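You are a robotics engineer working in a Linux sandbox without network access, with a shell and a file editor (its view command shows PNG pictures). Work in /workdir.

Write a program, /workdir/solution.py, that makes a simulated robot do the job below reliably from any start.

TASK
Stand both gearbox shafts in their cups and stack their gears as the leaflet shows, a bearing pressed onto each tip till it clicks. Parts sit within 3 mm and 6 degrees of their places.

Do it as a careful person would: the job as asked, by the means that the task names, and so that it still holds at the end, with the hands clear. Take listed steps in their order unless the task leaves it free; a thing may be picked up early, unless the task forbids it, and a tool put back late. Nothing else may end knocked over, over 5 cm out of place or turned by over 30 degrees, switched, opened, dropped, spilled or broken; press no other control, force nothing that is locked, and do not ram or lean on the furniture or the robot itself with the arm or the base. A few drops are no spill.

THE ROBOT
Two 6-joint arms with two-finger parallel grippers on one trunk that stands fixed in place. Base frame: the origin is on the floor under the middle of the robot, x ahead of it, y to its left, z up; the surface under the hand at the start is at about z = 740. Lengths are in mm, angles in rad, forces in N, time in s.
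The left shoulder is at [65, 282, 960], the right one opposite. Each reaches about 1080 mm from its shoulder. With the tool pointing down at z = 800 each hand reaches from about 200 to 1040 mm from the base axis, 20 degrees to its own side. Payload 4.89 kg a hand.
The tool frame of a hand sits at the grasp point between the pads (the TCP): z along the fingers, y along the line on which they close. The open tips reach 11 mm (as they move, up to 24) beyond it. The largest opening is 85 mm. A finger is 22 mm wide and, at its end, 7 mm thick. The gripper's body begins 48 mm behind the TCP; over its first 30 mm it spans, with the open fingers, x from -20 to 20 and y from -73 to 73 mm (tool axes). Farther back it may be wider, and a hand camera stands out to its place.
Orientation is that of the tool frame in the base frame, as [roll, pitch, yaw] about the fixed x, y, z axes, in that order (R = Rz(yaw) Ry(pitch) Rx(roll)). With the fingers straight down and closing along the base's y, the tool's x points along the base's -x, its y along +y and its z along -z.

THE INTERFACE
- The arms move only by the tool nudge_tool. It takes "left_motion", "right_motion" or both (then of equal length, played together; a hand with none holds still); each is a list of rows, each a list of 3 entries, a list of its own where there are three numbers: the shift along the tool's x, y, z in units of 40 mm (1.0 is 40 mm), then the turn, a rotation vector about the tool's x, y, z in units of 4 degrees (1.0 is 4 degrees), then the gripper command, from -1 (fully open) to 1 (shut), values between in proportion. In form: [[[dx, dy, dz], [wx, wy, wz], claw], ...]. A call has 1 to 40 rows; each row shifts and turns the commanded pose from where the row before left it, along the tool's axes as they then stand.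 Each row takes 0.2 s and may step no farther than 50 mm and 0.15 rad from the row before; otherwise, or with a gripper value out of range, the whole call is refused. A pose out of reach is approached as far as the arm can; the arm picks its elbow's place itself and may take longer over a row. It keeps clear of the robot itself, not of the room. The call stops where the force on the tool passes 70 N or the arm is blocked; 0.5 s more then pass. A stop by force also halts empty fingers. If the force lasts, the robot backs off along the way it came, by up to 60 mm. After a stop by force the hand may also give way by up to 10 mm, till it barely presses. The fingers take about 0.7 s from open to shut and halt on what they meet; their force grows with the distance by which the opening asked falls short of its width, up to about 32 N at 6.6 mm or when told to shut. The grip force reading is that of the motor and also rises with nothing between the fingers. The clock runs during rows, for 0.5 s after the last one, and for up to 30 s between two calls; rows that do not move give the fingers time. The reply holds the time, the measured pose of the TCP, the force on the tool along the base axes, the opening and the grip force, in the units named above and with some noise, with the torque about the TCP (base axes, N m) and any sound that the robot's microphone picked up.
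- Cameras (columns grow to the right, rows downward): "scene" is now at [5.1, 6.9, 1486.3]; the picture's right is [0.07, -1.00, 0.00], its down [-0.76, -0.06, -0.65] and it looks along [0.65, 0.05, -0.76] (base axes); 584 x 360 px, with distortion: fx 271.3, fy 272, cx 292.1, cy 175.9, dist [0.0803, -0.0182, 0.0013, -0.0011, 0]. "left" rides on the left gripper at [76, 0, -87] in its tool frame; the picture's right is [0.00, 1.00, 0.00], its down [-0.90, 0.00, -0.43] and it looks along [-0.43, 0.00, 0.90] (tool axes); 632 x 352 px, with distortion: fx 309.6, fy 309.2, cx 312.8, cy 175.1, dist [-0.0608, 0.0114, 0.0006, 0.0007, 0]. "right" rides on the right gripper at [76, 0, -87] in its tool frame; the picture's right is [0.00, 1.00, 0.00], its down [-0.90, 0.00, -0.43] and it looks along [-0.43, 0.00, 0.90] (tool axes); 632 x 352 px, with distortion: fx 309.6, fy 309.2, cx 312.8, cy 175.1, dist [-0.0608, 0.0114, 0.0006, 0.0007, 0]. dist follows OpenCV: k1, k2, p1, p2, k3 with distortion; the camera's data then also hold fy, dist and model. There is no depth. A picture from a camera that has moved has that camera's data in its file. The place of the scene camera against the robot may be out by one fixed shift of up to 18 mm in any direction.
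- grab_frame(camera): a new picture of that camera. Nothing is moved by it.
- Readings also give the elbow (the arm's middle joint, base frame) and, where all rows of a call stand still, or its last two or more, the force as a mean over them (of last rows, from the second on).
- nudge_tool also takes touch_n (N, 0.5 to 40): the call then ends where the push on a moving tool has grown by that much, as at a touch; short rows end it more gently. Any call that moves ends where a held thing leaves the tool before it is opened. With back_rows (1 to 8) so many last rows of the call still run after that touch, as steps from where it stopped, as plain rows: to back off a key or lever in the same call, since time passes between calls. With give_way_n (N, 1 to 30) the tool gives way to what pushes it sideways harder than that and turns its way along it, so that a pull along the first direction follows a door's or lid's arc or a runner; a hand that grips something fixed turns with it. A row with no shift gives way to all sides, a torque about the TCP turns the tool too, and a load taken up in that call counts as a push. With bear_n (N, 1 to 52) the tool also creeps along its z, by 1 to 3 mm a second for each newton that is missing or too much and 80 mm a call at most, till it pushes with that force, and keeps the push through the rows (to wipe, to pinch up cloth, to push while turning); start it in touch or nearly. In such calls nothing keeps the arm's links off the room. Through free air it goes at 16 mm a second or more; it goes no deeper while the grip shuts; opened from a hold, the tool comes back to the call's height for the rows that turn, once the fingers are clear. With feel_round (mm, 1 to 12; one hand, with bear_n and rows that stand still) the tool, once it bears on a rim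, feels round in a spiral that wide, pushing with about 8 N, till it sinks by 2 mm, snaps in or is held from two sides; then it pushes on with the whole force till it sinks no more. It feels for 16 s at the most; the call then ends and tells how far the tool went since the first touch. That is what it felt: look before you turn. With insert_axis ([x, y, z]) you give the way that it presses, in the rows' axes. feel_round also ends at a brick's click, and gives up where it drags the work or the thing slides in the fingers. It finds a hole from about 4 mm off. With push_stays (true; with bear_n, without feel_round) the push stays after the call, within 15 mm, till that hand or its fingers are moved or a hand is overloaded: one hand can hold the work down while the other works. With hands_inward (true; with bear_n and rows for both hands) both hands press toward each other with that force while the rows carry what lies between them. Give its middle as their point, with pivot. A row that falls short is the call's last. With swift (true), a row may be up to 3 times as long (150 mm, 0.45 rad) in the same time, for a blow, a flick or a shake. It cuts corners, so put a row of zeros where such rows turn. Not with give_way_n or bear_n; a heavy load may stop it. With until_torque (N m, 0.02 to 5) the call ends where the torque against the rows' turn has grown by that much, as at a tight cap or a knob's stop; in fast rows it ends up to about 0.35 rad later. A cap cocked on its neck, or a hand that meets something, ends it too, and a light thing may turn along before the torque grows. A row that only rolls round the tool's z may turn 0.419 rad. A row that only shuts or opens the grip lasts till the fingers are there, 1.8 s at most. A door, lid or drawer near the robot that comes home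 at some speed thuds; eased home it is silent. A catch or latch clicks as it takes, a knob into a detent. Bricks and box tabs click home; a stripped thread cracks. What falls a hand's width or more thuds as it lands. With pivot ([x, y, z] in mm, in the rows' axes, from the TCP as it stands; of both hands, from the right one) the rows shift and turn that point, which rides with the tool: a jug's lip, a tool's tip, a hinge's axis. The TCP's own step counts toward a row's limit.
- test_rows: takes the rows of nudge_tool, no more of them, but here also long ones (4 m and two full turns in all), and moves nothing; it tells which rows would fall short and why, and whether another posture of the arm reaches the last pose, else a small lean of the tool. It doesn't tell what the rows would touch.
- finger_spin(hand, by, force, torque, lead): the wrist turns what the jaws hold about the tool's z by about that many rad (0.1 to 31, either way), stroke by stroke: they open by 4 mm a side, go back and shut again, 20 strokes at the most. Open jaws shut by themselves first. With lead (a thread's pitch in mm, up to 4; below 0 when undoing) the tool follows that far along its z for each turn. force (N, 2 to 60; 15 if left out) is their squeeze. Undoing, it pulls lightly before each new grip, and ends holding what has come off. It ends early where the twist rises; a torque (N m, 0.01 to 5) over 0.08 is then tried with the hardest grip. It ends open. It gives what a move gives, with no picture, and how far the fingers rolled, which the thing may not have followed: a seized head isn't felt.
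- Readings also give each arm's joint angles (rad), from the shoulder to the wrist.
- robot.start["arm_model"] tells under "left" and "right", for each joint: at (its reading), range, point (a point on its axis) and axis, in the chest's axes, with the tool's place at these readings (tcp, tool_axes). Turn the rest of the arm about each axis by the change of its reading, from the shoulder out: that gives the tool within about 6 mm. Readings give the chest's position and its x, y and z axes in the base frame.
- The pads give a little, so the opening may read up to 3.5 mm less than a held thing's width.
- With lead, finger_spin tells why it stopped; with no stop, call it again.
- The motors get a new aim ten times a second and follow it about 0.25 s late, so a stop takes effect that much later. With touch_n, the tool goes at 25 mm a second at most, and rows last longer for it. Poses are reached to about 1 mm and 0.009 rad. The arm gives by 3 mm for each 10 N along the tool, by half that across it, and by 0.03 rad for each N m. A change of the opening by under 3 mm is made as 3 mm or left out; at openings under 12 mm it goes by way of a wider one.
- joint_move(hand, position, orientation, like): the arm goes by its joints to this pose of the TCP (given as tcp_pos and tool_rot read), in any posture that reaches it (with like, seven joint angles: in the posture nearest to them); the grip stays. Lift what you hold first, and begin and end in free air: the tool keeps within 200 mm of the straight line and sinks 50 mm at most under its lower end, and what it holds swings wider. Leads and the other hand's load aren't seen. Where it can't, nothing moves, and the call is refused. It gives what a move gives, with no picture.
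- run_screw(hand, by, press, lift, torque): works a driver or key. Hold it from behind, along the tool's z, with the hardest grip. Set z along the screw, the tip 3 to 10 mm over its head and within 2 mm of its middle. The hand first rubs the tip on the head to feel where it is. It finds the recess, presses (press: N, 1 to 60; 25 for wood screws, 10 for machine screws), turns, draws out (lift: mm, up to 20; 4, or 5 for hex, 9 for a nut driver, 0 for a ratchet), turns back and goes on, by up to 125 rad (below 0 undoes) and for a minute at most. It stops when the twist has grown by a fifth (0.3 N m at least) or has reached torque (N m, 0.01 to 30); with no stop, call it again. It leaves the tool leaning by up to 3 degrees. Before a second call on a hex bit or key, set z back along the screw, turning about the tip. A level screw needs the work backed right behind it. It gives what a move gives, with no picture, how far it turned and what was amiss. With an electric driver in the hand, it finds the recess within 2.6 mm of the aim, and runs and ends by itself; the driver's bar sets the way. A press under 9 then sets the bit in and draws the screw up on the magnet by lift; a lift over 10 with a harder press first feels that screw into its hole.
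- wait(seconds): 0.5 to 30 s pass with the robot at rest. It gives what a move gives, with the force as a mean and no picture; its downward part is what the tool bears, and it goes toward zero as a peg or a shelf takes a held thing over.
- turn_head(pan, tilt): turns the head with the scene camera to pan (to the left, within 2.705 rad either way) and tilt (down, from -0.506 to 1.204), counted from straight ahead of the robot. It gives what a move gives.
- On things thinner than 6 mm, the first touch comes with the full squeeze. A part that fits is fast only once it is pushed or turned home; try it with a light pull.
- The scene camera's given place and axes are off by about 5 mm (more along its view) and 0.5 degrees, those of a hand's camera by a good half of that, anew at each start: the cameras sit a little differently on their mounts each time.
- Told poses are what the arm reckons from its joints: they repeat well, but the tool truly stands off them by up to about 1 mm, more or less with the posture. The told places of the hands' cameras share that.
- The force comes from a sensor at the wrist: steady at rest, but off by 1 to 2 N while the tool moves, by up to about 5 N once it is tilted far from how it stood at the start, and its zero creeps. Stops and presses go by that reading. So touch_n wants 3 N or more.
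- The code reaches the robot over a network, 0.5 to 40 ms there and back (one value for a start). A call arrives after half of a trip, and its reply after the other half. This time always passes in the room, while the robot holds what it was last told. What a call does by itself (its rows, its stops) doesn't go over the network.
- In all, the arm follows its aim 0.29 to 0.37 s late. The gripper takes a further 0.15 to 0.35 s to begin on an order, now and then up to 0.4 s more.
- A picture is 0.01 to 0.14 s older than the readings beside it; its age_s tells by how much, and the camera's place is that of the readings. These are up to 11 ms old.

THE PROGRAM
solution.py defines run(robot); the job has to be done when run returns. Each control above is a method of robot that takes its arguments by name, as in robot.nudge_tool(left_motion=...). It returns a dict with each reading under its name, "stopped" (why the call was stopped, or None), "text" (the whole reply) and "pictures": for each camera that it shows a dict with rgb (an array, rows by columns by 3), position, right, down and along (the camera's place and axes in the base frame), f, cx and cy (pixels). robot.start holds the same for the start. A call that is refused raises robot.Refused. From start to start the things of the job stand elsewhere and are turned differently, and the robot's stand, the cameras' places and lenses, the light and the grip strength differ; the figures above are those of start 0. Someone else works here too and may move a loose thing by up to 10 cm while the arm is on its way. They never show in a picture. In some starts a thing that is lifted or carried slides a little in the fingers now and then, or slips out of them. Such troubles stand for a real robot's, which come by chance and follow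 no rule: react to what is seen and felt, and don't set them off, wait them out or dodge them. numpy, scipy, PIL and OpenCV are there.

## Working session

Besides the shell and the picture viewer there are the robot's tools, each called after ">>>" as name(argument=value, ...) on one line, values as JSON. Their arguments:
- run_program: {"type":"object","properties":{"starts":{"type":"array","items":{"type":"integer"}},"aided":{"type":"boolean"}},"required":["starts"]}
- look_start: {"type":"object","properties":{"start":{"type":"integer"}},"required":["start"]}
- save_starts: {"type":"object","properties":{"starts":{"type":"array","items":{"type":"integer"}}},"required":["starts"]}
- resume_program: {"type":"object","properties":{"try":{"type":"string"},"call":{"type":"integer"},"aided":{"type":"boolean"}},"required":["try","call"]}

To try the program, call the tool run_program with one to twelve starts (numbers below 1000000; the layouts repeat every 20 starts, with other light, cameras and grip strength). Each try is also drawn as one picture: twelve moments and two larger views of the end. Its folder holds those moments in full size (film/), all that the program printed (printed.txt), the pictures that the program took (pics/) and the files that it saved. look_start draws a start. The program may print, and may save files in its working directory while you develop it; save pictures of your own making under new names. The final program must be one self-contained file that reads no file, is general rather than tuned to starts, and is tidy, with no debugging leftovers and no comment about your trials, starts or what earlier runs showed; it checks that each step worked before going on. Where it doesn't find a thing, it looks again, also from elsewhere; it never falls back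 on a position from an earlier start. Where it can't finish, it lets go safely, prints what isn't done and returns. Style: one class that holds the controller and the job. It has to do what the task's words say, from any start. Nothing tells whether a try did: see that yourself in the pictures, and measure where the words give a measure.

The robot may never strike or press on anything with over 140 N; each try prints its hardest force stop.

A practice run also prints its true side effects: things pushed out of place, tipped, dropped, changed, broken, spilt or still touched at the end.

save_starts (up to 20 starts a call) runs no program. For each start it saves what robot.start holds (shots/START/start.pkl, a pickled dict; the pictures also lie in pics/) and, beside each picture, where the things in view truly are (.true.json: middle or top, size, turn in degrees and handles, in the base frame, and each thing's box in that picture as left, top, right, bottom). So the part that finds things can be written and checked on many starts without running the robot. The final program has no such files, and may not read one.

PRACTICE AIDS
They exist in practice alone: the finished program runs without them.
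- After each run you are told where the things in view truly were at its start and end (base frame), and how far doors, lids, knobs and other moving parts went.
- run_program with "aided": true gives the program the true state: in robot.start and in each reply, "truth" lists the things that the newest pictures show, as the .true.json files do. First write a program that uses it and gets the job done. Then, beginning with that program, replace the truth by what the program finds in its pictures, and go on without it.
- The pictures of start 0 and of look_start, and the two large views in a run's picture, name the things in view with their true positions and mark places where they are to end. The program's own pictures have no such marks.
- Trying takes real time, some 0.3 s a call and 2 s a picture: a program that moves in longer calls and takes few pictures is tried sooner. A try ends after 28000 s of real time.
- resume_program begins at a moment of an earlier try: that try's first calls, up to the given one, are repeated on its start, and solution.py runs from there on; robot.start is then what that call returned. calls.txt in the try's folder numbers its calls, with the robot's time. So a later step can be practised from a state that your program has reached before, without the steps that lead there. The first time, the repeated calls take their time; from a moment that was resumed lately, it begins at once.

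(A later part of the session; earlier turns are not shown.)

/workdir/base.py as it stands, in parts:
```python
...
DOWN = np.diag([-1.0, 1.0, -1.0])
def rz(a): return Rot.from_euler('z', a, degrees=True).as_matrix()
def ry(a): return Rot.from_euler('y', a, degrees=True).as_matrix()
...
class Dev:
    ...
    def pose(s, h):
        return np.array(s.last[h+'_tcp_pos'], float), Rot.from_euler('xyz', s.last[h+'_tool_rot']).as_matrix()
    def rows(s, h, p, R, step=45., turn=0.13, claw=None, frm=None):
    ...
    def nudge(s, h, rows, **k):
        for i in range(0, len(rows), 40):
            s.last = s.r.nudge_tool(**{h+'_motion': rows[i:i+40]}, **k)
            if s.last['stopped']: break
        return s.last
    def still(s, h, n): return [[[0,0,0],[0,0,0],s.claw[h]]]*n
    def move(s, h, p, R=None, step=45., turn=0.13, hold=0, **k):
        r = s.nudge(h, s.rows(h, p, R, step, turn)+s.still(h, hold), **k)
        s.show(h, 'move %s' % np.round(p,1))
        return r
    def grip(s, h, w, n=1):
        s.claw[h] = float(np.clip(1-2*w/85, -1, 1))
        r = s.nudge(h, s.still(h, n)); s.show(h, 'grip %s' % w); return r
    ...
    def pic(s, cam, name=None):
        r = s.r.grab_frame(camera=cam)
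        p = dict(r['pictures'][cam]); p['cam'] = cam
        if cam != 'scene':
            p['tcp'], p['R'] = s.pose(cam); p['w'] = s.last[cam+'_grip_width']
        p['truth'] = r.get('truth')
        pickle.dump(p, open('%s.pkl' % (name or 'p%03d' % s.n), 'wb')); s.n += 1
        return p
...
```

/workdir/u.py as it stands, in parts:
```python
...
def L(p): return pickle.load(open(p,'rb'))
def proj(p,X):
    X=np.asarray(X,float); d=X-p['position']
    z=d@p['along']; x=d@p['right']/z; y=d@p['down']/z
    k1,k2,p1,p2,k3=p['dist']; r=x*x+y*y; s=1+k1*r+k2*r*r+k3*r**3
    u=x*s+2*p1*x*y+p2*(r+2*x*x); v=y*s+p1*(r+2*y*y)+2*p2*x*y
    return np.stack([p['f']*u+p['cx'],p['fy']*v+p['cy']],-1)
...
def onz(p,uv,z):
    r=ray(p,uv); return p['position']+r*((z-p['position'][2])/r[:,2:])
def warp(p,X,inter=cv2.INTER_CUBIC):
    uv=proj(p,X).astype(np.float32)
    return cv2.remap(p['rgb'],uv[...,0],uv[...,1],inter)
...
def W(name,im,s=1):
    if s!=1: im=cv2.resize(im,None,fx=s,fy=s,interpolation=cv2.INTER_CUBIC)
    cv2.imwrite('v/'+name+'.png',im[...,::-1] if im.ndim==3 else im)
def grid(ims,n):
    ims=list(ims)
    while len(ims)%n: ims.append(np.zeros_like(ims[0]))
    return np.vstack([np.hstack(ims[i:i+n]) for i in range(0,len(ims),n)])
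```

```bash
cd /workdir && sed 's/ F .* w / w /' runs/005_start0/printed.txt | cut -c1-110 | head -36
```

```text
move [ 450 -550 1060] | t 2.5 [449.9, -550.2, 1059.7] [3.138, 0.002, 3.14] w 85.2 0.1    
move [560 230 850] | t 4.3 [559.3, 229.7, 849.8] [3.14, 0.002, -3.141] w 85.2 0.1    
still | t 5.3 [559.3, 229.9, 850.0] [-3.142, 0.0, -3.141] w 85.2 0.0   [0.14, 0.35, 0.37] 
still | t 6.3 [559.3, 229.9, 849.9] [-3.142, 0.0, -3.141] w 85.2 0.1   [0.14, 0.35, 0.36] 
still | t 7.4 [559.3, 229.9, 849.9] [-3.142, 0.0, -3.141] w 85.2 0.1   [0.11, 0.34, 0.36] 
x.3 | t 8.2 [559.3, 229.9, 849.9] [-3.142, 0.0, -3.141] w 85.2 0.1    
x.3 | t 9.1 [559.3, 229.9, 849.9] [-3.142, 0.0, -3.141] w 85.2 0.1    
x.3 | t 9.9 [559.3, 229.9, 849.9] [-3.142, 0.0, -3.141] w 85.2 0.0    
x.3 | t 10.7 [558.5, 229.9, 850.1] [-3.142, 0.0, -3.141] w 85.2 0.1    
y2 | t 11.6 [558.4, 232.1, 850.0] [-3.142, 0.0, -3.141] w 85.2 0.0    
y2 | t 12.4 [558.2, 234.0, 850.0] [-3.142, 0.0, -3.141] w 85.2 0.1    
y2 | t 13.2 [559.2, 236.0, 850.1] [-3.142, 0.0, -3.141] w 85.2 0.1    
z10 | t 14.1 [558.6, 236.0, 840.2] [-3.142, 0.0, -3.141] w 85.2 0.0    
z10 | t 14.9 [558.8, 236.1, 849.9] [-3.142, 0.0, -3.141] w 85.2 0.0    
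z10 | t 15.7 [558.6, 235.9, 839.8] [-3.142, 0.0, -3.141] w 85.2 0.1    
z10 | t 16.5 [558.5, 236.2, 849.8] [-3.142, 0.0, -3.141] w 85.2 0.0    
z80 | t 17.6 [558.6, 236.0, 929.7] [-3.142, 0.002, -3.141] w 85.2 0.1    
still | t 18.6 [558.6, 235.8, 929.9] [-3.142, 0.0, -3.141] w 85.2 0.0   [0.41, -0.05, -0.07] 
z80 | t 19.6 [558.7, 235.8, 849.6] [-3.142, -0.002, -3.141] w 85.2 0.0    
still | t 20.7 [558.6, 235.8, 849.7] [-3.142, 0.0, -3.141] w 85.2 0.0   [0.55, 0.25, 0.31] 
z80 | t 21.7 [558.1, 236.0, 930.1] [-3.142, 0.002, -3.141] w 85.2 0.1    
still | t 22.7 [558.1, 236.0, 929.9] [-3.142, 0.0, -3.141] w 85.2 0.0   [0.37, -0.18, -0.29] 
z80 | t 23.8 [559.0, 235.7, 850.2] [-3.142, -0.002, -3.141] w 85.2 0.0    
still | t 24.8 [558.9, 235.8, 850.3] [-3.142, 0.0, -3.141] w 85.2 0.0   [0.51, -0.01, 0.17] 
move [545 230 830] | t 26.0 [545.1, 230.5, 829.8] [-3.142, 0.0, -3.141] w 85.2 0.0   [0.69, 0.07, -0.01] 
move [545 230 930] | t 27.7 [545.0, 229.9, 929.5] [-3.142, 0.0, -3.141] w 85.2 0.0   [-0.06, 0.16, 0.11] 
move [545 230 850] | t 31.3 [544.8, 229.8, 850.8] [3.138, 0.0, -1.578] w 85.2 0.1   [0.24, -0.05, 0.16] 
move [545 230 850] | t 37.4 [544.9, 229.8, 850.8] [3.14, 0.004, 1.581] w 85.2 0.1   [0.59, 0.1, -0.12] 
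move [545 230 850] | t 40.2 [545.2, 229.8, 849.3] [3.141, -0.002, 0.52] w 85.2 0.0   [0.27, 0.01, -0.04] 
move [545 230 850] | t 45.5 [544.9, 229.6, 849.0] [3.141, -0.435, 3.138] w 85.2 0.1   [-0.26, -0.1, 0.81] 
move [545 230 850] | t 47.9 [544.9, 230.3, 850.6] [3.14, 0.433, 3.14] w 85.2 0.1   [1.32, -0.54, -0.17] 
move [400 230 800] | t 49.4 [399.8, 229.2, 799.4] [3.14, 0.007, -3.141] w 85.2 0.1    
grip 85 | t 50.2 [400.1, 229.3, 799.4] [3.14, 0.003, -3.141] w 85.2 0.1   [0.73, -0.32, -0.09] 
grip 60 | t 51.4 [400.1, 229.3, 799.4] [3.14, 0.003, -3.141] w 60.4 0.2   [0.72, -0.34, -0.07] 
grip 40 | t 52.7 [400.1, 229.3, 799.4] [3.14, 0.003, -3.141] w 40.4 0.2   [0.71, -0.34, -0.06] 
grip 25 | t 53.7 [400.1, 229.3, 799.4] [3.14, 0.003, -3.141] w 25.2 0.1   [0.69, -0.34, -0.04] 
```

```bash
cd /workdir
cat > cal1.py <<'E'
from u import *
from scipy.spatial.transform import Rotation as Rot
from scipy.optimize import least_squares
from scipy import ndimage as ni
def edge(p,c,r,span=4):
    c=np.array(c,float)
    for it in range(3):
        th=np.linspace(0,2*np.pi,72,endpoint=False); rs=r+np.arange(-span,span,.1)
        e=np.c_[np.cos(th),np.sin(th),0*th]
        X=c+rs[None,:,None]*e[:,None]
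        im=warp(p,X).astype(float); o=im[...,0]-im[...,2]
        g=-ni.gaussian_filter1d(o,4,axis=1,order=1); k=g.argmax(1)
        ok=g.max(1)>0.5*np.median(g.max(1))
        A=np.c_[e[:,:2],np.ones(72)]
        s=least_squares(lambda v:(A@v-(rs[k]-r))[ok],[0,0,0],loss='cauchy',f_scale=.2)
        c[:2]+=s.x[:2]; span=2
    return c,r+s.x[2],ok.mean(),np.std(s.fun)
obs=[]
P=[L(f'runs/005_start0/p{i:03d}.pkl') for i in range(7)]+[L(f'runs/004_start0/p{i:03d}.pkl') for i in (10,13,16,18)]
for i,p in enumerate(P):
    for y in (170,230,290,-110,-170):
        uv=proj(p,[545,y,765])
        if not(40<uv[0]<590 and 40<uv[1]<310): continue
        c,r,ok,sd=edge(p,[545,y,765],14)
        if ok>.95 and sd<.2: obs.append((p,np.array([545,y,765.]),proj(p,c),i)); print(i,y,np.round(c,2),round(r,2),ok,round(sd,2))
C0=Rot.from_euler('xyz',[-25.5,0,90],degrees=True).as_matrix()
for mode in ('cam','tcp'):
    def fix(p,v):
        if mode=='cam': C=np.c_[p['right'],p['down'],p['along']]; o=p['position']
        else: C=p['R']@C0; o=p['tcp']+p['R']@[76,0,-87]
        q=dict(p); q['position']=o+p['R']@v[:3]; C=C@Rot.from_rotvec(v[3:6]/100).as_matrix()
        q['right'],q['down'],q['along']=C.T; return q
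    def res(v): return np.concatenate([(onz(fix(p,v),uv,765+v[8])[0]-X)[:2]-v[6:8] for p,X,uv,i in obs])
    s=least_squares(res,np.zeros(9),diff_step=None,x_scale=1,method='lm'); print(mode,np.round(s.x,2),np.std(s.fun)); print(np.round(s.fun.reshape(-1,2).T,2))
W('a',grid([L(f'runs/005_start0/p{i:03d}.pkl')['rgb'] for i in (0,2,9,10)],2))
E
python3 cal1.py
```

```text
0 170 [546.8  171.19 765.  ] 13.97 1.0 0.08
0 230 [546.77 230.83 765.  ] 13.96 1.0 0.07
0 290 [546.78 290.39 765.  ] 13.97 1.0 0.09
1 170 [547.   170.79 765.  ] 14.19 1.0 0.12
1 230 [547.2  230.54 765.  ] 13.95 1.0 0.09
1 290 [547.19 290.26 765.  ] 13.97 1.0 0.09
2 170 [544.99 172.45 765.  ] 13.93 1.0 0.05
2 230 [545.01 232.07 765.  ] 13.96 1.0 0.07
2 290 [544.98 291.65 765.  ] 14.07 1.0 0.12
3 170 [545.44 169.15 765.  ] 14.11 1.0 0.13
3 230 [545.65 228.87 765.  ] 14.02 1.0 0.07
3 290 [545.76 288.6  765.  ] 13.93 1.0 0.05
4 170 [543.96 169.77 765.  ] 14.01 1.0 0.11
4 230 [544.12 229.56 765.  ] 13.94 1.0 0.09
4 290 [544.16 289.19 765.  ] 13.93 1.0 0.05
5 230 [546.25 230.93 765.  ] 13.87 1.0 0.06
6 230 [547.78 231.11 765.  ] 14.11 1.0 0.14
6 290 [547.76 291.02 765.  ] 14.14 1.0 0.17
7 -110 [ 546.45 -109.72  765.  ] 13.87 1.0 0.05
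7 -170 [ 546.42 -169.13  765.  ] 13.83 1.0 0.05
8 170 [546.59 171.41 765.  ] 13.86 1.0 0.05
8 230 [546.67 230.79 765.  ] 13.8 1.0 0.03
8 290 [546.73 290.19 765.  ] 14.23 1.0 0.09
cam [ 1.72 -1.01 -1.55  0.13  0.36 -0.04  0.29  0.51  0.62] 0.08115165314196666
[[ 0.03 -0.02 -0.03 -0.03  0.11  0.04  0.13  0.04 -0.09 -0.1   0.01  0.01
  -0.08  0.02 -0.    0.05  0.03 -0.06  0.11  0.1  -0.08 -0.08 -0.09]
 [ 0.03 -0.07 -0.11  0.06 -0.05 -0.09  0.07 -0.02 -0.21  0.   -0.06 -0.06
  -0.05  0.1   0.02  0.15  0.18  0.11  0.12 -0.   -0.03 -0.09  0.04]]
tcp [ 2.49 -0.41 -1.45 -0.06  0.03 -0.06  0.1   0.06 -0.19] 0.1029899210468358
[[ 0.1  -0.04 -0.14 -0.1  -0.03 -0.17  0.04  0.02 -0.05 -0.2  -0.04  0.02
   0.12  0.22  0.2   0.08  0.05 -0.02 -0.06  0.05 -0.04 -0.    0.01]
 [ 0.04 -0.03 -0.12  0.1   0.02 -0.05  0.02  0.08  0.2  -0.25 -0.17 -0.11
   0.04  0.1  -0.01  0.07  0.05  0.01 -0.12 -0.12  0.1   0.04  0.1 ]]
```

View /workdir/v/a.png

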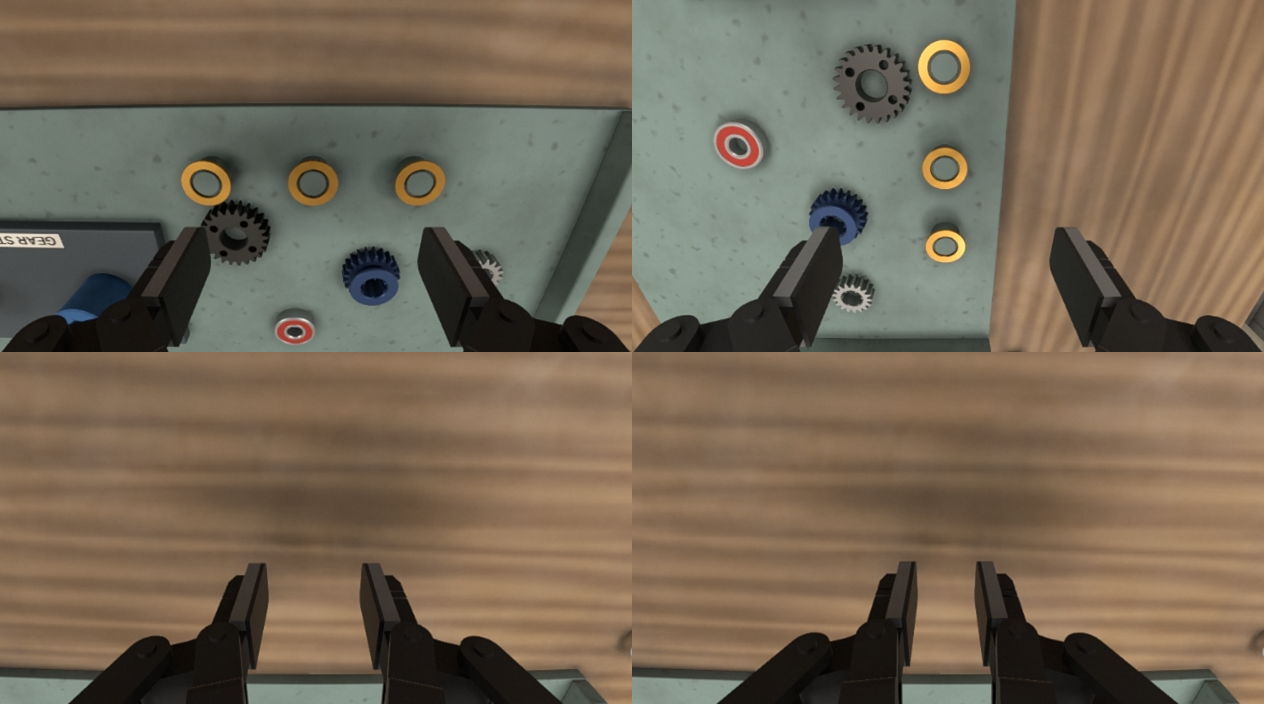

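```bash
cd /workdir && cat > e4.py <<'E'
def run(robot):
    d = Dev(robot)
    h='left'
    d.move(h,[560,230,850],DOWN,hold=2)
    def seq(tag,rows,n):
        out=[]
        for i in range(n):
            r=d.nudge(h,rows(i)+d.still(h,1)); p,R=d.pose(h)
            out.append(np.r_[p-[560,230,850],np.degrees(Rot.from_matrix(R@DOWN.T).as_rotvec())])
        print(tag)
        for k in range(6):
            v=np.array(out)[:,k]
            if np.ptp(v)>0.11: print('  ','xyzabc'[k],' '.join('%.1f'%a for a in v))
    seq('x.2',lambda i:[[[-.2/40,0,0],[0,0,0],-1]],20)
    seq('-x.2',lambda i:[[[.2/40,0,0],[0,0,0],-1]],20)
    seq('y.2',lambda i:[[[0,.2/40,0],[0,0,0],-1]],20)
    seq('z+-10',lambda i:[[[0,0,10/40*(-1)**i],[0,0,0],-1]],20)
    seq('z1',lambda i:[[[0,0,-1/40],[0,0,0],-1]],20)
    seq('updown',lambda i:[[[0,0,-3/40],[0,0,0],-1],[[0,0,3/40],[0,0,0],-1]],10)
    seq('rot.1',lambda i:[[[0,0,0],[0,.1/4,0],-1]],20)
    seq('rot+-4',lambda i:[[[0,0,0],[0,0,(-1)**i],-1]],14)
E
cat base.py e4.py > solution.py
```

```text
(no output)
```

>>> run_program(starts=[0], aided=true)

```text
start 0: the program ran to its end; ended at 153 s after 145 calls; force stops 0; side effects: none; picture: runs/006_start0/film.png
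truly, at the start (base frame, mm): pinion shaft middle [764.0, 112.0, 762.0], turned 160.0 degrees; flanged shaft middle [766.0, -52.0, 763.0], turned 147.0 degrees; thrust washer middle [545.0, 170.0, 764.0], turned -90.0 degrees; drilled gear middle [586.0, 180.0, 755.0], turned -34.0 degrees; thrust washer middle [545.0, 230.0, 764.0], turned -90.0 degrees; necked gear middle [620.0, 270.0, 759.0], turned -90.0 degrees; shaft collar middle [477.0, 453.0, 744.0], turned 173.0 degrees; small gear middle [620.0, 345.0, 755.0], turned -90.0 degrees; thrust washer middle [545.0, 290.0, 764.0], turned -90.0 degrees; gear bush middle [496.0, -240.0, 751.0], turned -105.0 degrees; large drilled gear middle [620.0, -140.0, 755.0], turned -90.0 degrees; thrust washer middle [545.0, -110.0, 764.0], turned -90.0 degrees; necked gear middle [620.0, -225.0, 759.0], turned -90.0 degrees; shaft collar middle [584.0, -374.0, 744.0], turned -95.0 degrees; plain gear middle [681.0, -299.0, 755.0], turned 124.0 degrees; large plain gear middle [763.0, -226.0, 755.0], turned -104.0 degrees
truly, at the end (base frame, mm): pinion shaft middle [764.0, 112.0, 762.0], turned 160.0 degrees; flanged shaft middle [766.0, -52.0, 763.0], turned 147.0 degrees; thrust washer middle [545.0, 170.0, 764.0], turned -90.0 degrees; drilled gear middle [586.0, 180.0, 755.0], turned -34.0 degrees; thrust washer middle [545.0, 230.0, 764.0], turned -90.0 degrees; necked gear middle [620.0, 270.0, 759.0], turned -90.0 degrees; shaft collar middle [477.0, 453.0, 744.0], turned 173.0 degrees; small gear middle [620.0, 345.0, 755.0], turned -90.0 degrees; thrust washer middle [545.0, 290.0, 764.0], turned -90.0 degrees; gear bush middle [496.0, -240.0, 751.0], turned -105.0 degrees; large drilled gear middle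 [620.0, -140.0, 755.0], turned -90.0 degrees; thrust washer middle [545.0, -110.0, 764.0], turned -90.0 degrees; necked gear middle [620.0, -225.0, 759.0], turned -90.0 degrees; shaft collar middle [584.0, -374.0, 744.0], turned -95.0 degrees; plain gear middle [681.0, -299.0, 755.0], turned 124.0 degrees; large plain gear middle [763.0, -226.0, 755.0], turned -104.0 degrees
move [560 230 850] | t 2.3 [559.8, 229.9, 850.5] [-3.142, 0.0, -3.141] F [0.3, 0.1, 0.1] T [-0.02, 0.04, -0.01] w 85.2 0.1   [0.55, -0.01, -0.09] 
x.2
   x -0.2 -0.1 0.7 0.7 0.7 0.7 1.7 1.7 1.7 1.6 1.6 2.6 2.6 2.6 2.6 2.6 3.5 3.5 3.5 3.5
   y 0.0 0.0 -0.1 -0.1 -0.1 -0.1 -0.1 -0.1 -0.1 -0.1 -0.1 0.1 0.0 0.0 0.0 0.0 -0.1 -0.1 -0.1 -0.1
   z 0.6 0.5 -0.3 -0.3 -0.3 -0.3 -0.4 -0.4 -0.4 -0.4 -0.4 -0.4 -0.4 -0.4 -0.4 -0.4 -0.5 -0.5 -0.5 -0.5
-x.2
   x 3.5 3.5 3.5 3.5 2.4 2.4 2.4 2.4 2.4 2.4 1.8 1.8 1.8 1.8 1.8 0.5 0.5 0.5 0.5 0.5
   z -0.5 -0.5 -0.5 -0.5 -0.6 -0.6 -0.6 -0.6 -0.6 -0.6 -0.7 -0.7 -0.7 -0.7 -0.7 -0.3 -0.3 -0.3 -0.3 -0.3
y.2
   x 0.5 -0.3 -0.3 -0.3 -0.4 -0.5 -0.5 -0.5 -0.5 -0.5 -0.6 -0.6 -0.6 -0.6 -0.6 -0.4 -0.4 -0.4 -0.4 -0.4
   y -0.1 0.4 0.4 0.4 0.4 1.5 1.5 1.5 1.5 1.5 2.5 2.5 2.5 2.5 2.5 3.6 3.6 3.6 3.6 3.6
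   z -0.3 -0.3 -0.3 -0.3 -0.3 -0.4 -0.4 -0.4 -0.4 -0.4 -0.5 -0.5 -0.5 -0.5 -0.5 -0.4 -0.4 -0.4 -0.4 -0.4
z+-10
   x -0.7 -0.6 -0.3 -0.5 -0.4 -0.5 -0.5 -0.3 -0.4 -0.3 -0.2 0.1 -0.3 -0.2 -0.5 -0.2 -0.2 -0.1 -0.2 -0.2
   y 4.4 4.3 4.3 4.3 4.1 4.3 4.2 4.1 3.9 4.1 3.9 4.0 4.1 4.0 3.9 4.1 4.0 3.8 3.9 3.9
   z -9.9 -0.2 -9.7 -0.5 -9.9 -0.2 -9.8 -0.3 -10.1 -0.8 -10.3 -0.5 -10.0 -0.2 -10.0 -0.4 -10.0 -0.3 -9.8 -0.5
z1
   x -0.1 -0.3 -0.2 -0.2 -0.3 -0.3 -0.3 -0.3 -0.3 -0.1 -0.2 -0.5 -0.4 -0.4 -0.3 -0.5 -0.2 -0.4 -0.5 -0.5
   y 3.9 3.7 3.7 3.7 3.8 3.8 3.8 3.8 3.5 3.6 3.6 3.6 3.6 3.6 3.8 4.7 4.6 4.4 4.6 4.6
   z 0.5 1.4 2.7 3.5 4.6 5.7 6.5 7.5 8.9 9.9 10.7 12.0 12.8 13.9 14.9 15.7 17.1 18.0 18.9 20.1
updown
   x -0.5 -0.5 -0.4 -0.4 -0.5 -0.5 -0.5 -0.6 -0.6 -0.6
   y 4.5 4.5 4.5 4.4 4.4 4.4 4.3 4.3 4.2 4.2
   z 19.9 19.6 19.8 19.7 19.7 19.9 19.8 19.8 19.7 19.6
rot.1
   x -0.5 -0.5 -0.6 -0.5 -0.5 -0.5 -0.5 -0.5 -0.3 -0.4 -0.4 -0.4 -0.4 -0.3 -0.3 -0.3 -0.3 -0.3 -0.3 -0.2
   a 0.0 0.0 0.0 0.0 0.0 0.0 0.0 0.0 -0.1 -0.1 -0.1 -0.1 -0.1 -0.1 -0.1 -0.1 -0.1 -0.1 -0.2 -0.2
   b 0.0 0.0 0.0 0.5 0.5 0.5 0.5 0.5 1.0 1.0 1.0 1.0 1.0 1.5 1.5 1.5 1.5 1.5 2.0 2.0
rot+-4
   x -0.2 -0.3 -0.3 -0.3 -0.3 -0.4 -0.2 -0.2 -0.3 -0.3 -0.3 -0.4 -0.4 -0.4
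   y 4.1 4.2 4.1 4.2 4.1 4.2 4.0 4.0 4.0 4.0 4.0 3.9 3.9 3.9
   z 19.7 19.6 19.6 19.6 19.6 19.6 19.4 19.4 19.4 19.4 19.4 19.4 19.4 19.4
   c -4.0 0.0 -3.9 -0.1 -3.9 -0.2 -4.2 0.0 -3.9 -0.1 -4.1 -0.3 -4.2 -0.1
```

```bash
cd /workdir
cat > base2.py <<'E'
def ori(yaw, tilt=0.): return rz(yaw) @ ry(tilt) @ DOWN
def reach(w): return 11 + 13*(1-(w/85)**2.2)
class Dev2(Dev):
    def __init__(s, robot):
        Dev.__init__(s, robot); s.aim = {h: s.pose(h) for h in s.claw}; s.quiet=False
    def show(s, h, tag):
        r = s.last
        ex=[(k, v) for k, v in r.items() if not k.startswith(('left_','right_','chest','head')) and k not in ('truth','text','t','stopped','pictures') and 'joints allow' not in k]
        print(tag, '|', r[h+'_tcp_pos'], 'F', r.get(h+'_mean force',r[h+'_wrist_force']), 'w', r[h+'_grip_width'], r[h+'_grip_force'], r['stopped'] or '', ex or '')
    def go(s, h, p, R=None, step=40., turn=0.12, hold=0, tag=None, **k):
        R = s.aim[h][1] if R is None else R
        r = s.nudge(h, s.rows(h, p, R, step, turn, frm=s.aim[h])+s.still(h, hold), **k)
        s.aim[h] = (np.array(p,float), R)
        if r['stopped'] or 'bear_n' in k or 'give_way_n' in k or 'out of reach' in r['text']: s.aim[h] = s.pose(h); tag = tag or 'odd'
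        if tag: s.show(h, '%s %s' % (tag, np.round(p,1)))
        return r
    def by(s, h, d, **k): return s.go(h, s.aim[h][0]+d, **k)
    def things(s, name): return [(t['centre'],t['yaw'],t['tilt']) for t in s.last['truth'] if name in t['name']]
E
cat > e5.py <<'E'
def run(robot):
    d = Dev2(robot)
    for h,sg,c,cup in (('left',1,[764,112,762.],[635,85,793.]),('right',-1,[766,-52,763.],[635,-25,793.])):
        o='right' if h=='left' else 'left'
        d.go(o,[500,-sg*400,1000],DOWN)
        c=np.array(c);cup=np.array(cup)
        ax=np.array([0,sg*np.cos(.035),-np.sin(.035)])
        R=ori(sg*90,47); g=np.array([-3,0,16.5])
        d.grip(h,36)
        p=c+ax*5-R@g
        d.go(h,p+[0,0,60],R,hold=1); d.pic(h)
        d.go(h,p,hold=2,touch_n=5,tag='down'); d.pic(h)
        d.grip(h,0); print(d.things(' shaft')); d.pic(h)
        d.by(h,[0,0,100],hold=2,tag='up'); print(d.things(' shaft')); d.pic(h)
        R=ori(0,-45)
        p=cup+[0,0,64]-R@g
        d.go(h,p+[0,0,30],R)
        d.go(h,p+[0,0,4],hold=2,tag='over'); print(d.things(' shaft')); d.pic(h)
        for dz in (-8,-12,-12,-4):
            if d.by(h,[0,0,dz],step=3,touch_n=5,hold=2,tag='in')['stopped']: break
        print(d.things(' shaft')); d.pic(h)
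        d.grip(h,40)
        d.by(h,[0,0,100]); print(d.things(' shaft'))
        d.go(h,cup+[0,0,125],DOWN,hold=2); d.pic(h)
        d.go(h,cup+[41,0,115],ori(0,25.5),hold=2); d.pic(h)
        d.go(h,cup+[0,0,200],DOWN)
E
cat base.py base2.py e5.py > solution.py
```

```text
(no output)
```

>>> run_program(starts=[0], aided=true)

```text
start 0: the program ran to its end; ended at 60 s after 44 calls; force stops 0; side effects: none; picture: runs/007_start0/film.png
truly, at the start (base frame, mm): pinion shaft middle [764.0, 112.0, 762.0], turned 160.0 degrees; flanged shaft middle [766.0, -52.0, 763.0], turned 147.0 degrees; thrust washer middle [545.0, 170.0, 764.0], turned -90.0 degrees; drilled gear middle [586.0, 180.0, 755.0], turned -34.0 degrees; thrust washer middle [545.0, 230.0, 764.0], turned -90.0 degrees; necked gear middle [620.0, 270.0, 759.0], turned -90.0 degrees; shaft collar middle [477.0, 453.0, 744.0], turned 173.0 degrees; small gear middle [620.0, 345.0, 755.0], turned -90.0 degrees; thrust washer middle [545.0, 290.0, 764.0], turned -90.0 degrees; gear bush middle [496.0, -240.0, 751.0], turned -105.0 degrees; large drilled gear middle [620.0, -140.0, 755.0], turned -90.0 degrees; thrust washer middle [545.0, -110.0, 764.0], turned -90.0 degrees; necked gear middle [620.0, -225.0, 759.0], turned -90.0 degrees; shaft collar middle [584.0, -374.0, 744.0], turned -95.0 degrees; plain gear middle [681.0, -299.0, 755.0], turned 124.0 degrees; large plain gear middle [763.0, -226.0, 755.0], turned -104.0 degrees
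truly, at the end (base frame, mm): pinion shaft middle [635.0, 85.0, 822.0], turned 180.0 degrees; flanged shaft middle [635.0, -25.0, 822.0], turned 0.0 degrees; thrust washer middle [545.0, 170.0, 764.0], turned -90.0 degrees; drilled gear middle [586.0, 180.0, 755.0], turned -34.0 degrees; thrust washer middle [545.0, 230.0, 764.0], turned -90.0 degrees; necked gear middle [620.0, 270.0, 759.0], turned -90.0 degrees; shaft collar middle [477.0, 453.0, 744.0], turned 173.0 degrees; small gear middle [620.0, 345.0, 755.0], turned -90.0 degrees; thrust washer middle [545.0, 290.0, 764.0], turned -90.0 degrees; gear bush middle [496.0, -240.0, 751.0], turned -105.0 degrees; large drilled gear middle [620.0, -140.0, 755.0], turned -90.0 degrees; thrust washer middle [545.0, -110.0, 764.0], turned -90.0 degrees; necked gear middle [620.0, -225.0, 759.0], turned -90.0 degrees; shaft collar middle [584.0, -374.0, 744.0], turned -95.0 degrees; plain gear middle [681.0, -299.0, 755.0], turned 124.0 degrees; large plain gear middle [763.0, -226.0, 755.0], turned -104.0 degrees
grip 36 | [664.4, 308.6, 1058.2] F [-0.13, 0.1, -0.21] w 36.4 0.1  
down [764.  127.  775.3] | [763.7, 126.8, 775.1] F [2.25, -1.71, 2.1] w 36.4 0.0  
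grip 0 | [764.1, 126.9, 775.4] F [3.22, -1.66, 2.52] w 16.0 31.7  
[([764.0, 112.0, 763.0], 139.0, 91), ([766.0, -52.0, 763.0], 147.0, 92)]
up [764.  127.  875.3] | [763.7, 126.8, 875.4] F [1.82, -1.8, 0.03] w 16.0 31.8  
[([764.0, 112.0, 862.0], 144.0, 91), ([766.0, -52.0, 763.0], 147.0, 92)]
over [621.2  85.  870.5] | [620.9, 84.0, 870.6] F [1.4, -1.47, -3.18] w 16.0 31.4  
[([634.0, 84.0, 856.0], 178.0, 1), ([766.0, -52.0, 763.0], 147.0, 92)]
in [621.2  85.  862.5] | [621.1, 84.3, 863.8] F [1.35, -0.28, 0.93] w 16.0 32.4 stopped in row 5 (left hand): the force on the tool changed by as much as was asked; the commanded pose now lies on the row's line, as far along as the tool got [('stopped in row 5 (left hand)', "the force on the tool changed by as much as was asked; the commanded pose now lies on the row's line, as far along as the tool got")]
[([634.0, 84.0, 849.0], 179.0, 1), ([766.0, -52.0, 763.0], 148.0, 92)]
grip 40 | [621.1, 84.3, 863.8] F [1.16, -1.09, -1.03] w 40.4 0.1  
[([635.0, 85.0, 822.0], 180.0, 0), ([766.0, -52.0, 763.0], 148.0, 92)]
grip 36 | [500.3, -400.0, 999.3] F [0.3, 0.22, 0.31] w 36.0 0.1  
down [766.  -67.  776.3] | [766.9, -67.4, 776.0] F [0.31, -0.99, 0.91] w 36.0 0.0  
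grip 0 | [766.0, -67.4, 775.6] F [-1.58, -1.25, 0.97] w 16.0 31.8  
[([635.0, 85.0, 822.0], 180.0, 0), ([766.0, -52.0, 763.0], 92.0, 92)]
up [766.  -67.  876.3] | [767.1, -67.1, 876.1] F [-0.2, -0.71, -1.43] w 16.0 31.4  
[([635.0, 85.0, 822.0], 180.0, 0), ([767.0, -51.0, 864.0], 90.0, 93)]
over [621.2 -25.  870.5] | [622.3, -24.8, 869.9] F [-0.38, -0.88, -2.29] w 16.0 31.2  
[([635.0, 85.0, 822.0], 180.0, 0), ([634.0, -25.0, 854.0], 0.0, 1)]
in [621.2 -25.  862.5] | [622.7, -25.0, 864.5] F [0.84, -1.11, 2.45] w 16.0 32.5 stopped in row 5 (right hand): the force on the tool changed by as much as was asked; the commanded pose now lies on the row's line, as far along as the tool got [('stopped in row 5 (right hand)', "the force on the tool changed by as much as was asked; the commanded pose now lies on the row's line, as far along as the tool got")]
[([635.0, 85.0, 822.0], 180.0, 0), ([635.0, -25.0, 849.0], 0.0, 0)]
grip 40 | [622.7, -25.0, 864.5] F [-0.36, -0.82, -0.01] w 40.4 0.0  
[([635.0, 85.0, 822.0], 180.0, 0), ([635.0, -25.0, 822.0], 0.0, 0)]
```

```bash
cd /workdir && python3 -c "
from u import *
W('a',grid([L(f'runs/007_start0/p{i:03d}.pkl')['rgb'][:,106:526] for i in (0,2,4,5,6,7,12,14,15)],3),1.1)
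"
```

```text
(no output)
```

View /workdir/v/a.png

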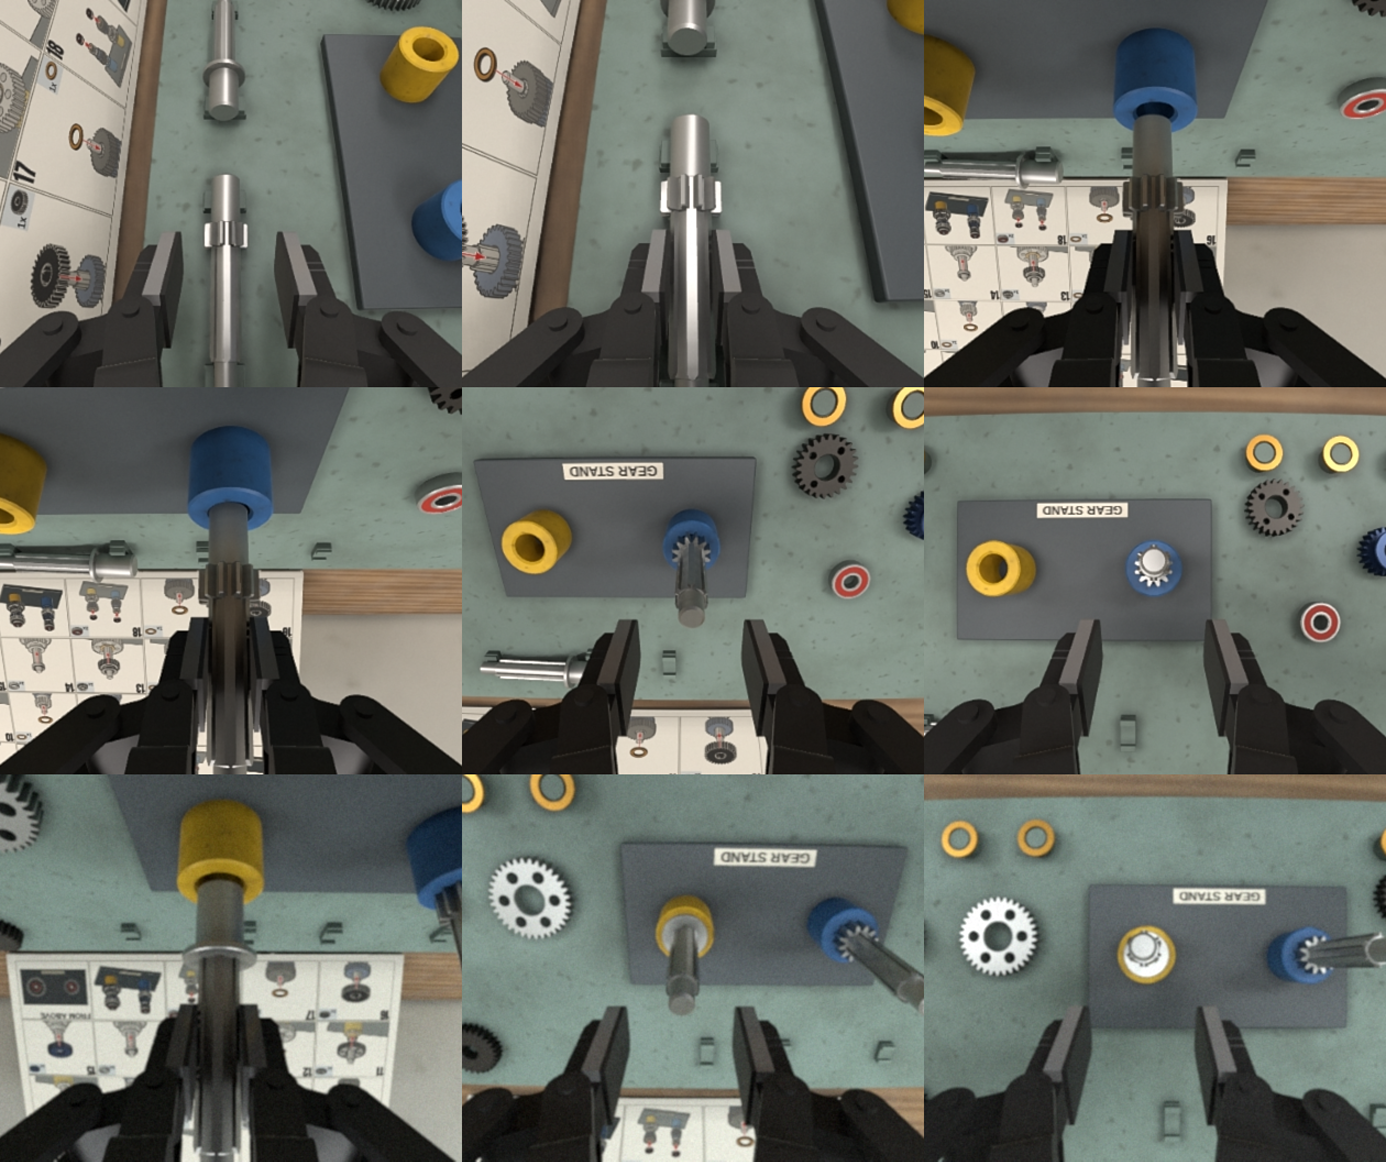

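```bash
cd /workdir && python3 - <<'E'
s=open('base2.py').read()
s=s.replace("r['stopped'] or '', ex or '')","(r['stopped'] or '').split('):')[-1][:40], ex or '')").replace("'chest','head'))","'chest','head','stopped'))")
s=s.replace("11 + 13*(1-(w/85)**2.2)","24.3-57.15+np.sqrt(57.15**2-(w/2-5.5)**2)")
open('base2.py','w').write(s)
E
cat > e6.py <<'E'
def run(robot):
    d = Dev2(robot); h='left'
    d.go('right',[500,-400,1000],DOWN)
    d.go(h,[730,300,950],DOWN)
    for w in (85,60,28):
        d.grip(h,w); d.go(h,[730,300,749+reach(w)+4],hold=2,tag='a')
        d.by(h,[0,0,-8],step=1,touch_n=4,tag='touch'); d.by(h,[0,0,0],hold=2,tag='rest %.1f'%(749+reach(w)))
        d.by(h,[0,0,30])
    cup=np.array([635,85,793.])
    def put(name,c,D,H,tipz,seat,yaw=0):
        c=np.array(c,float)
        d.grip(h,D+10)
        p=np.r_[c[:2],tipz+reach(D)]
        d.go(h,np.r_[p[:2],930],ori(yaw)); d.go(h,p+[0,0,20]); d.go(h,p,touch_n=5,hold=2)
        d.grip(h,0); off=d.pose(h)[0]-c+[0,0,H/2]
        d.go(h,np.r_[p[:2],930]); d.go(h,cup+[0,0,110]+off,DOWN)
        d.go(h,cup+[0,0,92]+off,hold=2,tag=name); print([t for t in d.things(name) if t[0][2]>790]); d.pic(h)
        z=max(seat+off[2],881-45)
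        for k in range(9):
            r=d.go(h,np.r_[cup[:2],z],step=2,touch_n=4,hold=2)
            d.by(h,[0,0,0],hold=2); d.show(h,'depth %.1f'%(881-d.pose(h)[0][2]+off[2]))
            print('   ',[t for t in d.things(name) if t[0][2]>790],d.things('pinion'))
            if not r['stopped'] or d.pose(h)[0][2]<z+3: break
            d.go(h,np.r_[cup[:2],d.pose(h)[0][2]+3]); d.go(h,d.aim[h][0],ori(8*(k+1)))
        d.pic(h)
        d.grip(h,D+10); d.go(h,np.r_[cup[:2],930],hold=1); print([t for t in d.things(name) if t[0][2]>790]); d.pic(h)
    put('washer',[545,290,764],28,2,760,807)
    put('drilled gear',[586,180,755],44,12,751,809)
    put('washer',[545,230,764],28,2,760,821)
    put('necked',[620,270,759],38,20,751,823)
E
cat base.py base2.py e6.py > solution.py
```

```text
(no output)
```

>>> resume_program(try="007_start0", call=44, aided=true)

```text
start 0: the program ran to its end; ended at 240 s after 127 calls; force stops 0; side effects: none; picture: runs/008_start0/film.png
truly, at the start (base frame, mm): pinion shaft middle [764.0, 112.0, 762.0], turned 160.0 degrees; flanged shaft middle [766.0, -52.0, 763.0], turned 147.0 degrees; thrust washer middle [545.0, 170.0, 764.0], turned -90.0 degrees; drilled gear middle [586.0, 180.0, 755.0], turned -34.0 degrees; thrust washer middle [545.0, 230.0, 764.0], turned -90.0 degrees; necked gear middle [620.0, 270.0, 759.0], turned -90.0 degrees; shaft collar middle [477.0, 453.0, 744.0], turned 173.0 degrees; small gear middle [620.0, 345.0, 755.0], turned -90.0 degrees; thrust washer middle [545.0, 290.0, 764.0], turned -90.0 degrees; gear bush middle [496.0, -240.0, 751.0], turned -105.0 degrees; large drilled gear middle [620.0, -140.0, 755.0], turned -90.0 degrees; thrust washer middle [545.0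, -110.0, 764.0], turned -90.0 degrees; necked gear middle [620.0, -225.0, 759.0], turned -90.0 degrees; shaft collar middle [584.0, -374.0, 744.0], turned -95.0 degrees; plain gear middle [681.0, -299.0, 755.0], turned 124.0 degrees; large plain gear middle [763.0, -226.0, 755.0], turned -104.0 degrees
truly, at the end (base frame, mm): pinion shaft middle [635.0, 85.0, 822.0], turned 179.0 degrees; flanged shaft middle [635.0, -25.0, 822.0], turned 0.0 degrees; thrust washer middle [545.0, 170.0, 764.0], turned -90.0 degrees; drilled gear middle [635.0, 85.0, 814.0], turned -36.0 degrees; necked gear middle [635.0, 85.0, 832.0], turned -57.0 degrees; shaft collar middle [477.0, 453.0, 744.0], turned 173.0 degrees; small gear middle [620.0, 345.0, 755.0], turned -90.0 degrees; gear bush middle [496.0, -240.0, 751.0], turned -105.0 degrees; large drilled gear middle [620.0, -140.0, 755.0], turned -90.0 degrees; thrust washer middle [545.0, -110.0, 764.0], turned -90.0 degrees; necked gear middle [620.0, -225.0, 759.0], turned -90.0 degrees; shaft collar middle [584.0, -374.0, 744.0], turned -95.0 degrees; plain gear middle [681.0, -299.0, 755.0], turned 124.0 degrees; large plain gear middle [763.0, -226.0, 755.0], turned -104.0 degrees; thrust washer middle [545.0, -170.0, 764.0], turned -90.0 degrees; shaft bearing middle [676.0, 216.0, 754.0], turned 95.0 degrees
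1.3  the force on the tool changed by as muc 
depth 56.2 | [635.3, 85.0, 843.4] F [0.24, 0.78, 0.47] w 28.0 31.5  
    [([635.0, 84.0, 826.0], -42.0, 0), ([635.0, 85.0, 807.0], -90.0, 0)] [([635.0, 85.0, 822.0], -180.0, 0)]
odd [635.   85.  839.6] | [634.8, 85.3, 843.8] F [0.4, 0.4, 0.7] w 28.0 31.6  the force on the tool changed by as muc 
depth 55.8 | [634.8, 85.3, 843.8] F [0.39, 0.4, 0.57] w 28.0 31.4  
    [([634.0, 85.0, 826.0], -34.0, 0), ([635.0, 85.0, 807.0], -90.0, 0)] [([635.0, 85.0, 822.0], -180.0, 0)]
odd [635.   85.  839.6] | [635.0, 85.2, 843.6] F [0.5, 0.2, 0.8] w 28.0 32.3  the force on the tool changed by as muc 
depth 56.0 | [635.0, 85.2, 843.6] F [0.46, 0.23, 0.53] w 28.0 31.4  
    [([635.0, 85.0, 826.0], -26.0, 0), ([635.0, 85.0, 807.0], -90.0, 0)] [([635.0, 85.0, 822.0], -180.0, 0)]
grip 38 | [635.0, 85.3, 846.8] F [0.06, 0.43, -0.51] w 37.6 0.0  
[([635.0, 85.0, 821.0], -18.0, 0), ([635.0, 85.0, 807.0], -90.0, 0)]
grip 48 | [634.9, 85.1, 930.2] F [0.21, -0.09, -0.4] w 48.8 0.0  
grip 0 | [620.0, 270.0, 773.9] F [0.14, 0.43, 0.38] w 38.4 31.3  
necked [635.   85.  909.9] | [635.6, 85.0, 909.9] F [0.59, 0.09, -0.46] w 38.4 31.6  
[([635.0, 85.0, 895.0], -90.0, 0)]
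odd [635.   85.  847.9] | [635.2, 84.7, 889.0] F [0.5, -0.2, 0.7] w 38.4 31.5  the force on the tool changed by as muc 
depth 16.9 | [635.2, 84.7, 889.0] F [0.48, 0.0, 0.41] w 38.4 31.4  
    [([635.0, 85.0, 874.0], -90.0, 0)] [([635.0, 85.0, 822.0], -180.0, 0)]
odd [635.   85.  847.9] | [635.2, 85.7, 889.1] F [0.0, 0.0, 0.7] w 38.4 31.5  the force on the tool changed by as muc 
depth 16.8 | [635.2, 85.7, 889.1] F [0.13, -0.08, 0.36] w 38.4 31.3  
    [([635.0, 86.0, 874.0], -82.0, 0)] [([635.0, 85.0, 822.0], -180.0, 0)]
odd [635.   85.  847.9] | [635.0, 84.7, 886.8] F [0.0, 0.8, 0.7] w 38.4 31.6  the force on the tool changed by as muc 
depth 19.1 | [635.0, 84.7, 886.8] F [0.05, 0.71, 0.15] w 38.4 31.4  
    [([635.0, 85.0, 872.0], -74.0, 0)] [([635.0, 85.0, 822.0], 180.0, 0)]
odd [635.   85.  847.9] | [635.2, 84.8, 885.2] F [0.3, 0.7, 0.6] w 38.4 31.4  the force on the tool changed by as muc 
depth 20.7 | [635.2, 84.8, 885.2] F [0.21, 0.52, 0.39] w 38.4 31.2  
    [([635.0, 85.0, 870.0], -66.0, 0)] [([635.0, 85.0, 822.0], 179.0, 0)]
depth 58.1 | [635.1, 84.9, 847.8] F [0.3, 0.02, -0.63] w 38.4 31.6  
    [([635.0, 85.0, 833.0], -58.0, 0)] [([635.0, 85.0, 822.0], 179.0, 0)]
grip 48 | [635.1, 84.9, 847.8] F [0.37, -0.01, 0.11] w 47.6 0.1  
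[([635.0, 85.0, 832.0], -57.0, 0)]
```

```bash
cd /workdir && grep -v '^odd' runs/008_start0/printed.txt | head -42 | cut -c1-130
```

```text
grip 85 | [729.7, 300.3, 950.3] F [0.47, 0.03, 0.2] w 85.2 0.0  
a [730.  300.  763.7] | [730.1, 300.2, 763.6] F [0.76, -0.14, -0.02] w 85.2 0.2  
touch [730.  300.  755.7] | [730.3, 300.3, 759.8] F [0.3, -0.2, 1.0] w 85.2 0.1  the force on the tool changed by as muc 
rest 759.7 [730.3 300.3 759.8] | [730.3, 300.3, 759.8] F [0.32, -0.2, 0.64] w 85.2 0.0  
grip 60 | [729.9, 300.0, 789.8] F [0.42, -0.11, -0.5] w 60.4 0.0  
a [730.  300.  771.8] | [730.2, 300.3, 771.7] F [0.56, 0.08, -0.18] w 60.4 0.0  
touch [730.  300.  763.8] | [730.0, 300.1, 767.8] F [0.2, 0.3, 0.8] w 60.4 0.0  the force on the tool changed by as muc 
rest 767.8 [730.  300.1 767.8] | [730.0, 300.0, 767.8] F [0.48, 0.1, 0.68] w 60.4 0.0  
grip 28 | [729.8, 299.9, 798.1] F [0.25, 0.0, -0.28] w 28.4 0.1  
a [730.  300.  776.7] | [729.6, 300.0, 776.6] F [0.58, -0.01, -0.18] w 28.4 0.2  
touch [730.  300.  768.7] | [729.5, 300.0, 772.7] F [0.5, 0.1, 0.7] w 28.4 0.1  the force on the tool changed by as muc 
rest 772.7 [729.5 300.  772.7] | [729.5, 300.0, 772.7] F [0.29, 0.08, 0.41] w 28.4 0.0  
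grip 38 | [729.8, 299.8, 802.7] F [0.35, -0.02, -0.22] w 38.4 0.0  
grip 0 | [544.7, 289.9, 783.3] F [0.47, -0.24, 0.19] w 28.0 31.8  
washer [634.7  84.9 905.3] | [635.0, 84.3, 905.1] F [0.13, -0.04, 0.2] w 28.0 32.1  
[([635.0, 84.0, 886.0], -90.0, 0)]
depth 65.9 | [634.9, 84.8, 835.4] F [0.13, 0.43, 0.33] w 28.0 32.5  
    [([635.0, 85.0, 816.0], -90.0, 0)] [([635.0, 85.0, 822.0], 180.0, 0)]
grip 38 | [635.1, 84.6, 834.5] F [0.08, 0.35, 0.47] w 37.6 0.2  
[([635.0, 85.0, 807.0], -90.0, 0)]
grip 54 | [634.8, 84.7, 928.7] F [0.36, 0.21, -0.07] w 53.6 0.1  
grip 0 | [586.6, 179.8, 771.6] F [0.54, -0.11, 0.35] w 43.6 31.4  
drilled gear [635.6  84.8 907.6] | [635.2, 84.5, 905.9] F [0.56, -0.01, -0.85] w 43.6 31.8  
[([635.0, 84.0, 889.0], -34.0, 0)]
depth 68.9 | [635.6, 84.7, 834.7] F [0.51, 0.32, -0.56] w 43.6 31.5  
    [([635.0, 85.0, 818.0], -34.0, 0)] [([635.0, 85.0, 822.0], 180.0, 0)]
grip 54 | [635.6, 84.7, 834.8] F [0.47, 0.34, -0.04] w 53.6 0.0  
[([635.0, 85.0, 814.0], -35.0, 0)]
grip 38 | [635.5, 84.7, 927.9] F [0.44, 0.01, -0.33] w 37.6 0.1  
grip 0 | [545.8, 230.0, 781.6] F [0.52, 0.11, 0.07] w 28.0 31.3  
washer [635.8  85.  903.6] | [636.2, 84.4, 901.7] F [0.33, -0.13, -0.12] w 28.0 32.3  
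[([635.0, 84.0, 884.0], -90.0, 0), ([635.0, 85.0, 807.0], -90.0, 0)]
depth 55.9 | [636.2, 84.8, 843.7] F [0.14, 0.52, 0.43] w 28.0 31.8  
    [([635.0, 85.0, 826.0], -90.0, 0), ([635.0, 85.0, 807.0], -90.0, 0)] [([635.0, 85.0, 822.0], 180.0, 0)]
depth 56.1 | [635.5, 84.9, 843.5] F [0.48, 0.43, 0.45] w 28.0 31.8  
    [([635.0, 85.0, 826.0], -82.0, 0), ([635.0, 85.0, 807.0], -90.0, 0)] [([635.0, 85.0, 822.0], 180.0, 0)]
depth 55.7 | [635.3, 84.9, 843.9] F [0.44, 0.44, 0.21] w 28.0 31.7  
    [([634.0, 85.0, 826.0], -74.0, 0), ([635.0, 85.0, 807.0], -90.0, 0)] [([635.0, 85.0, 822.0], 180.0, 0)]
depth 56.2 | [635.0, 85.0, 843.4] F [0.85, 0.24, 0.34] w 28.0 32.2  
    [([634.0, 85.0, 826.0], -66.0, 0), ([635.0, 85.0, 807.0], -90.0, 0)] [([635.0, 85.0, 822.0], -180.0, 0)]
depth 56.1 | [635.3, 84.9, 843.5] F [0.47, 0.42, 0.23] w 28.0 31.2  
    [([635.0, 85.0, 826.0], -58.0, 0), ([635.0, 85.0, 807.0], -90.0, 0)] [([635.0, 85.0, 822.0], -180.0, 0)]
```

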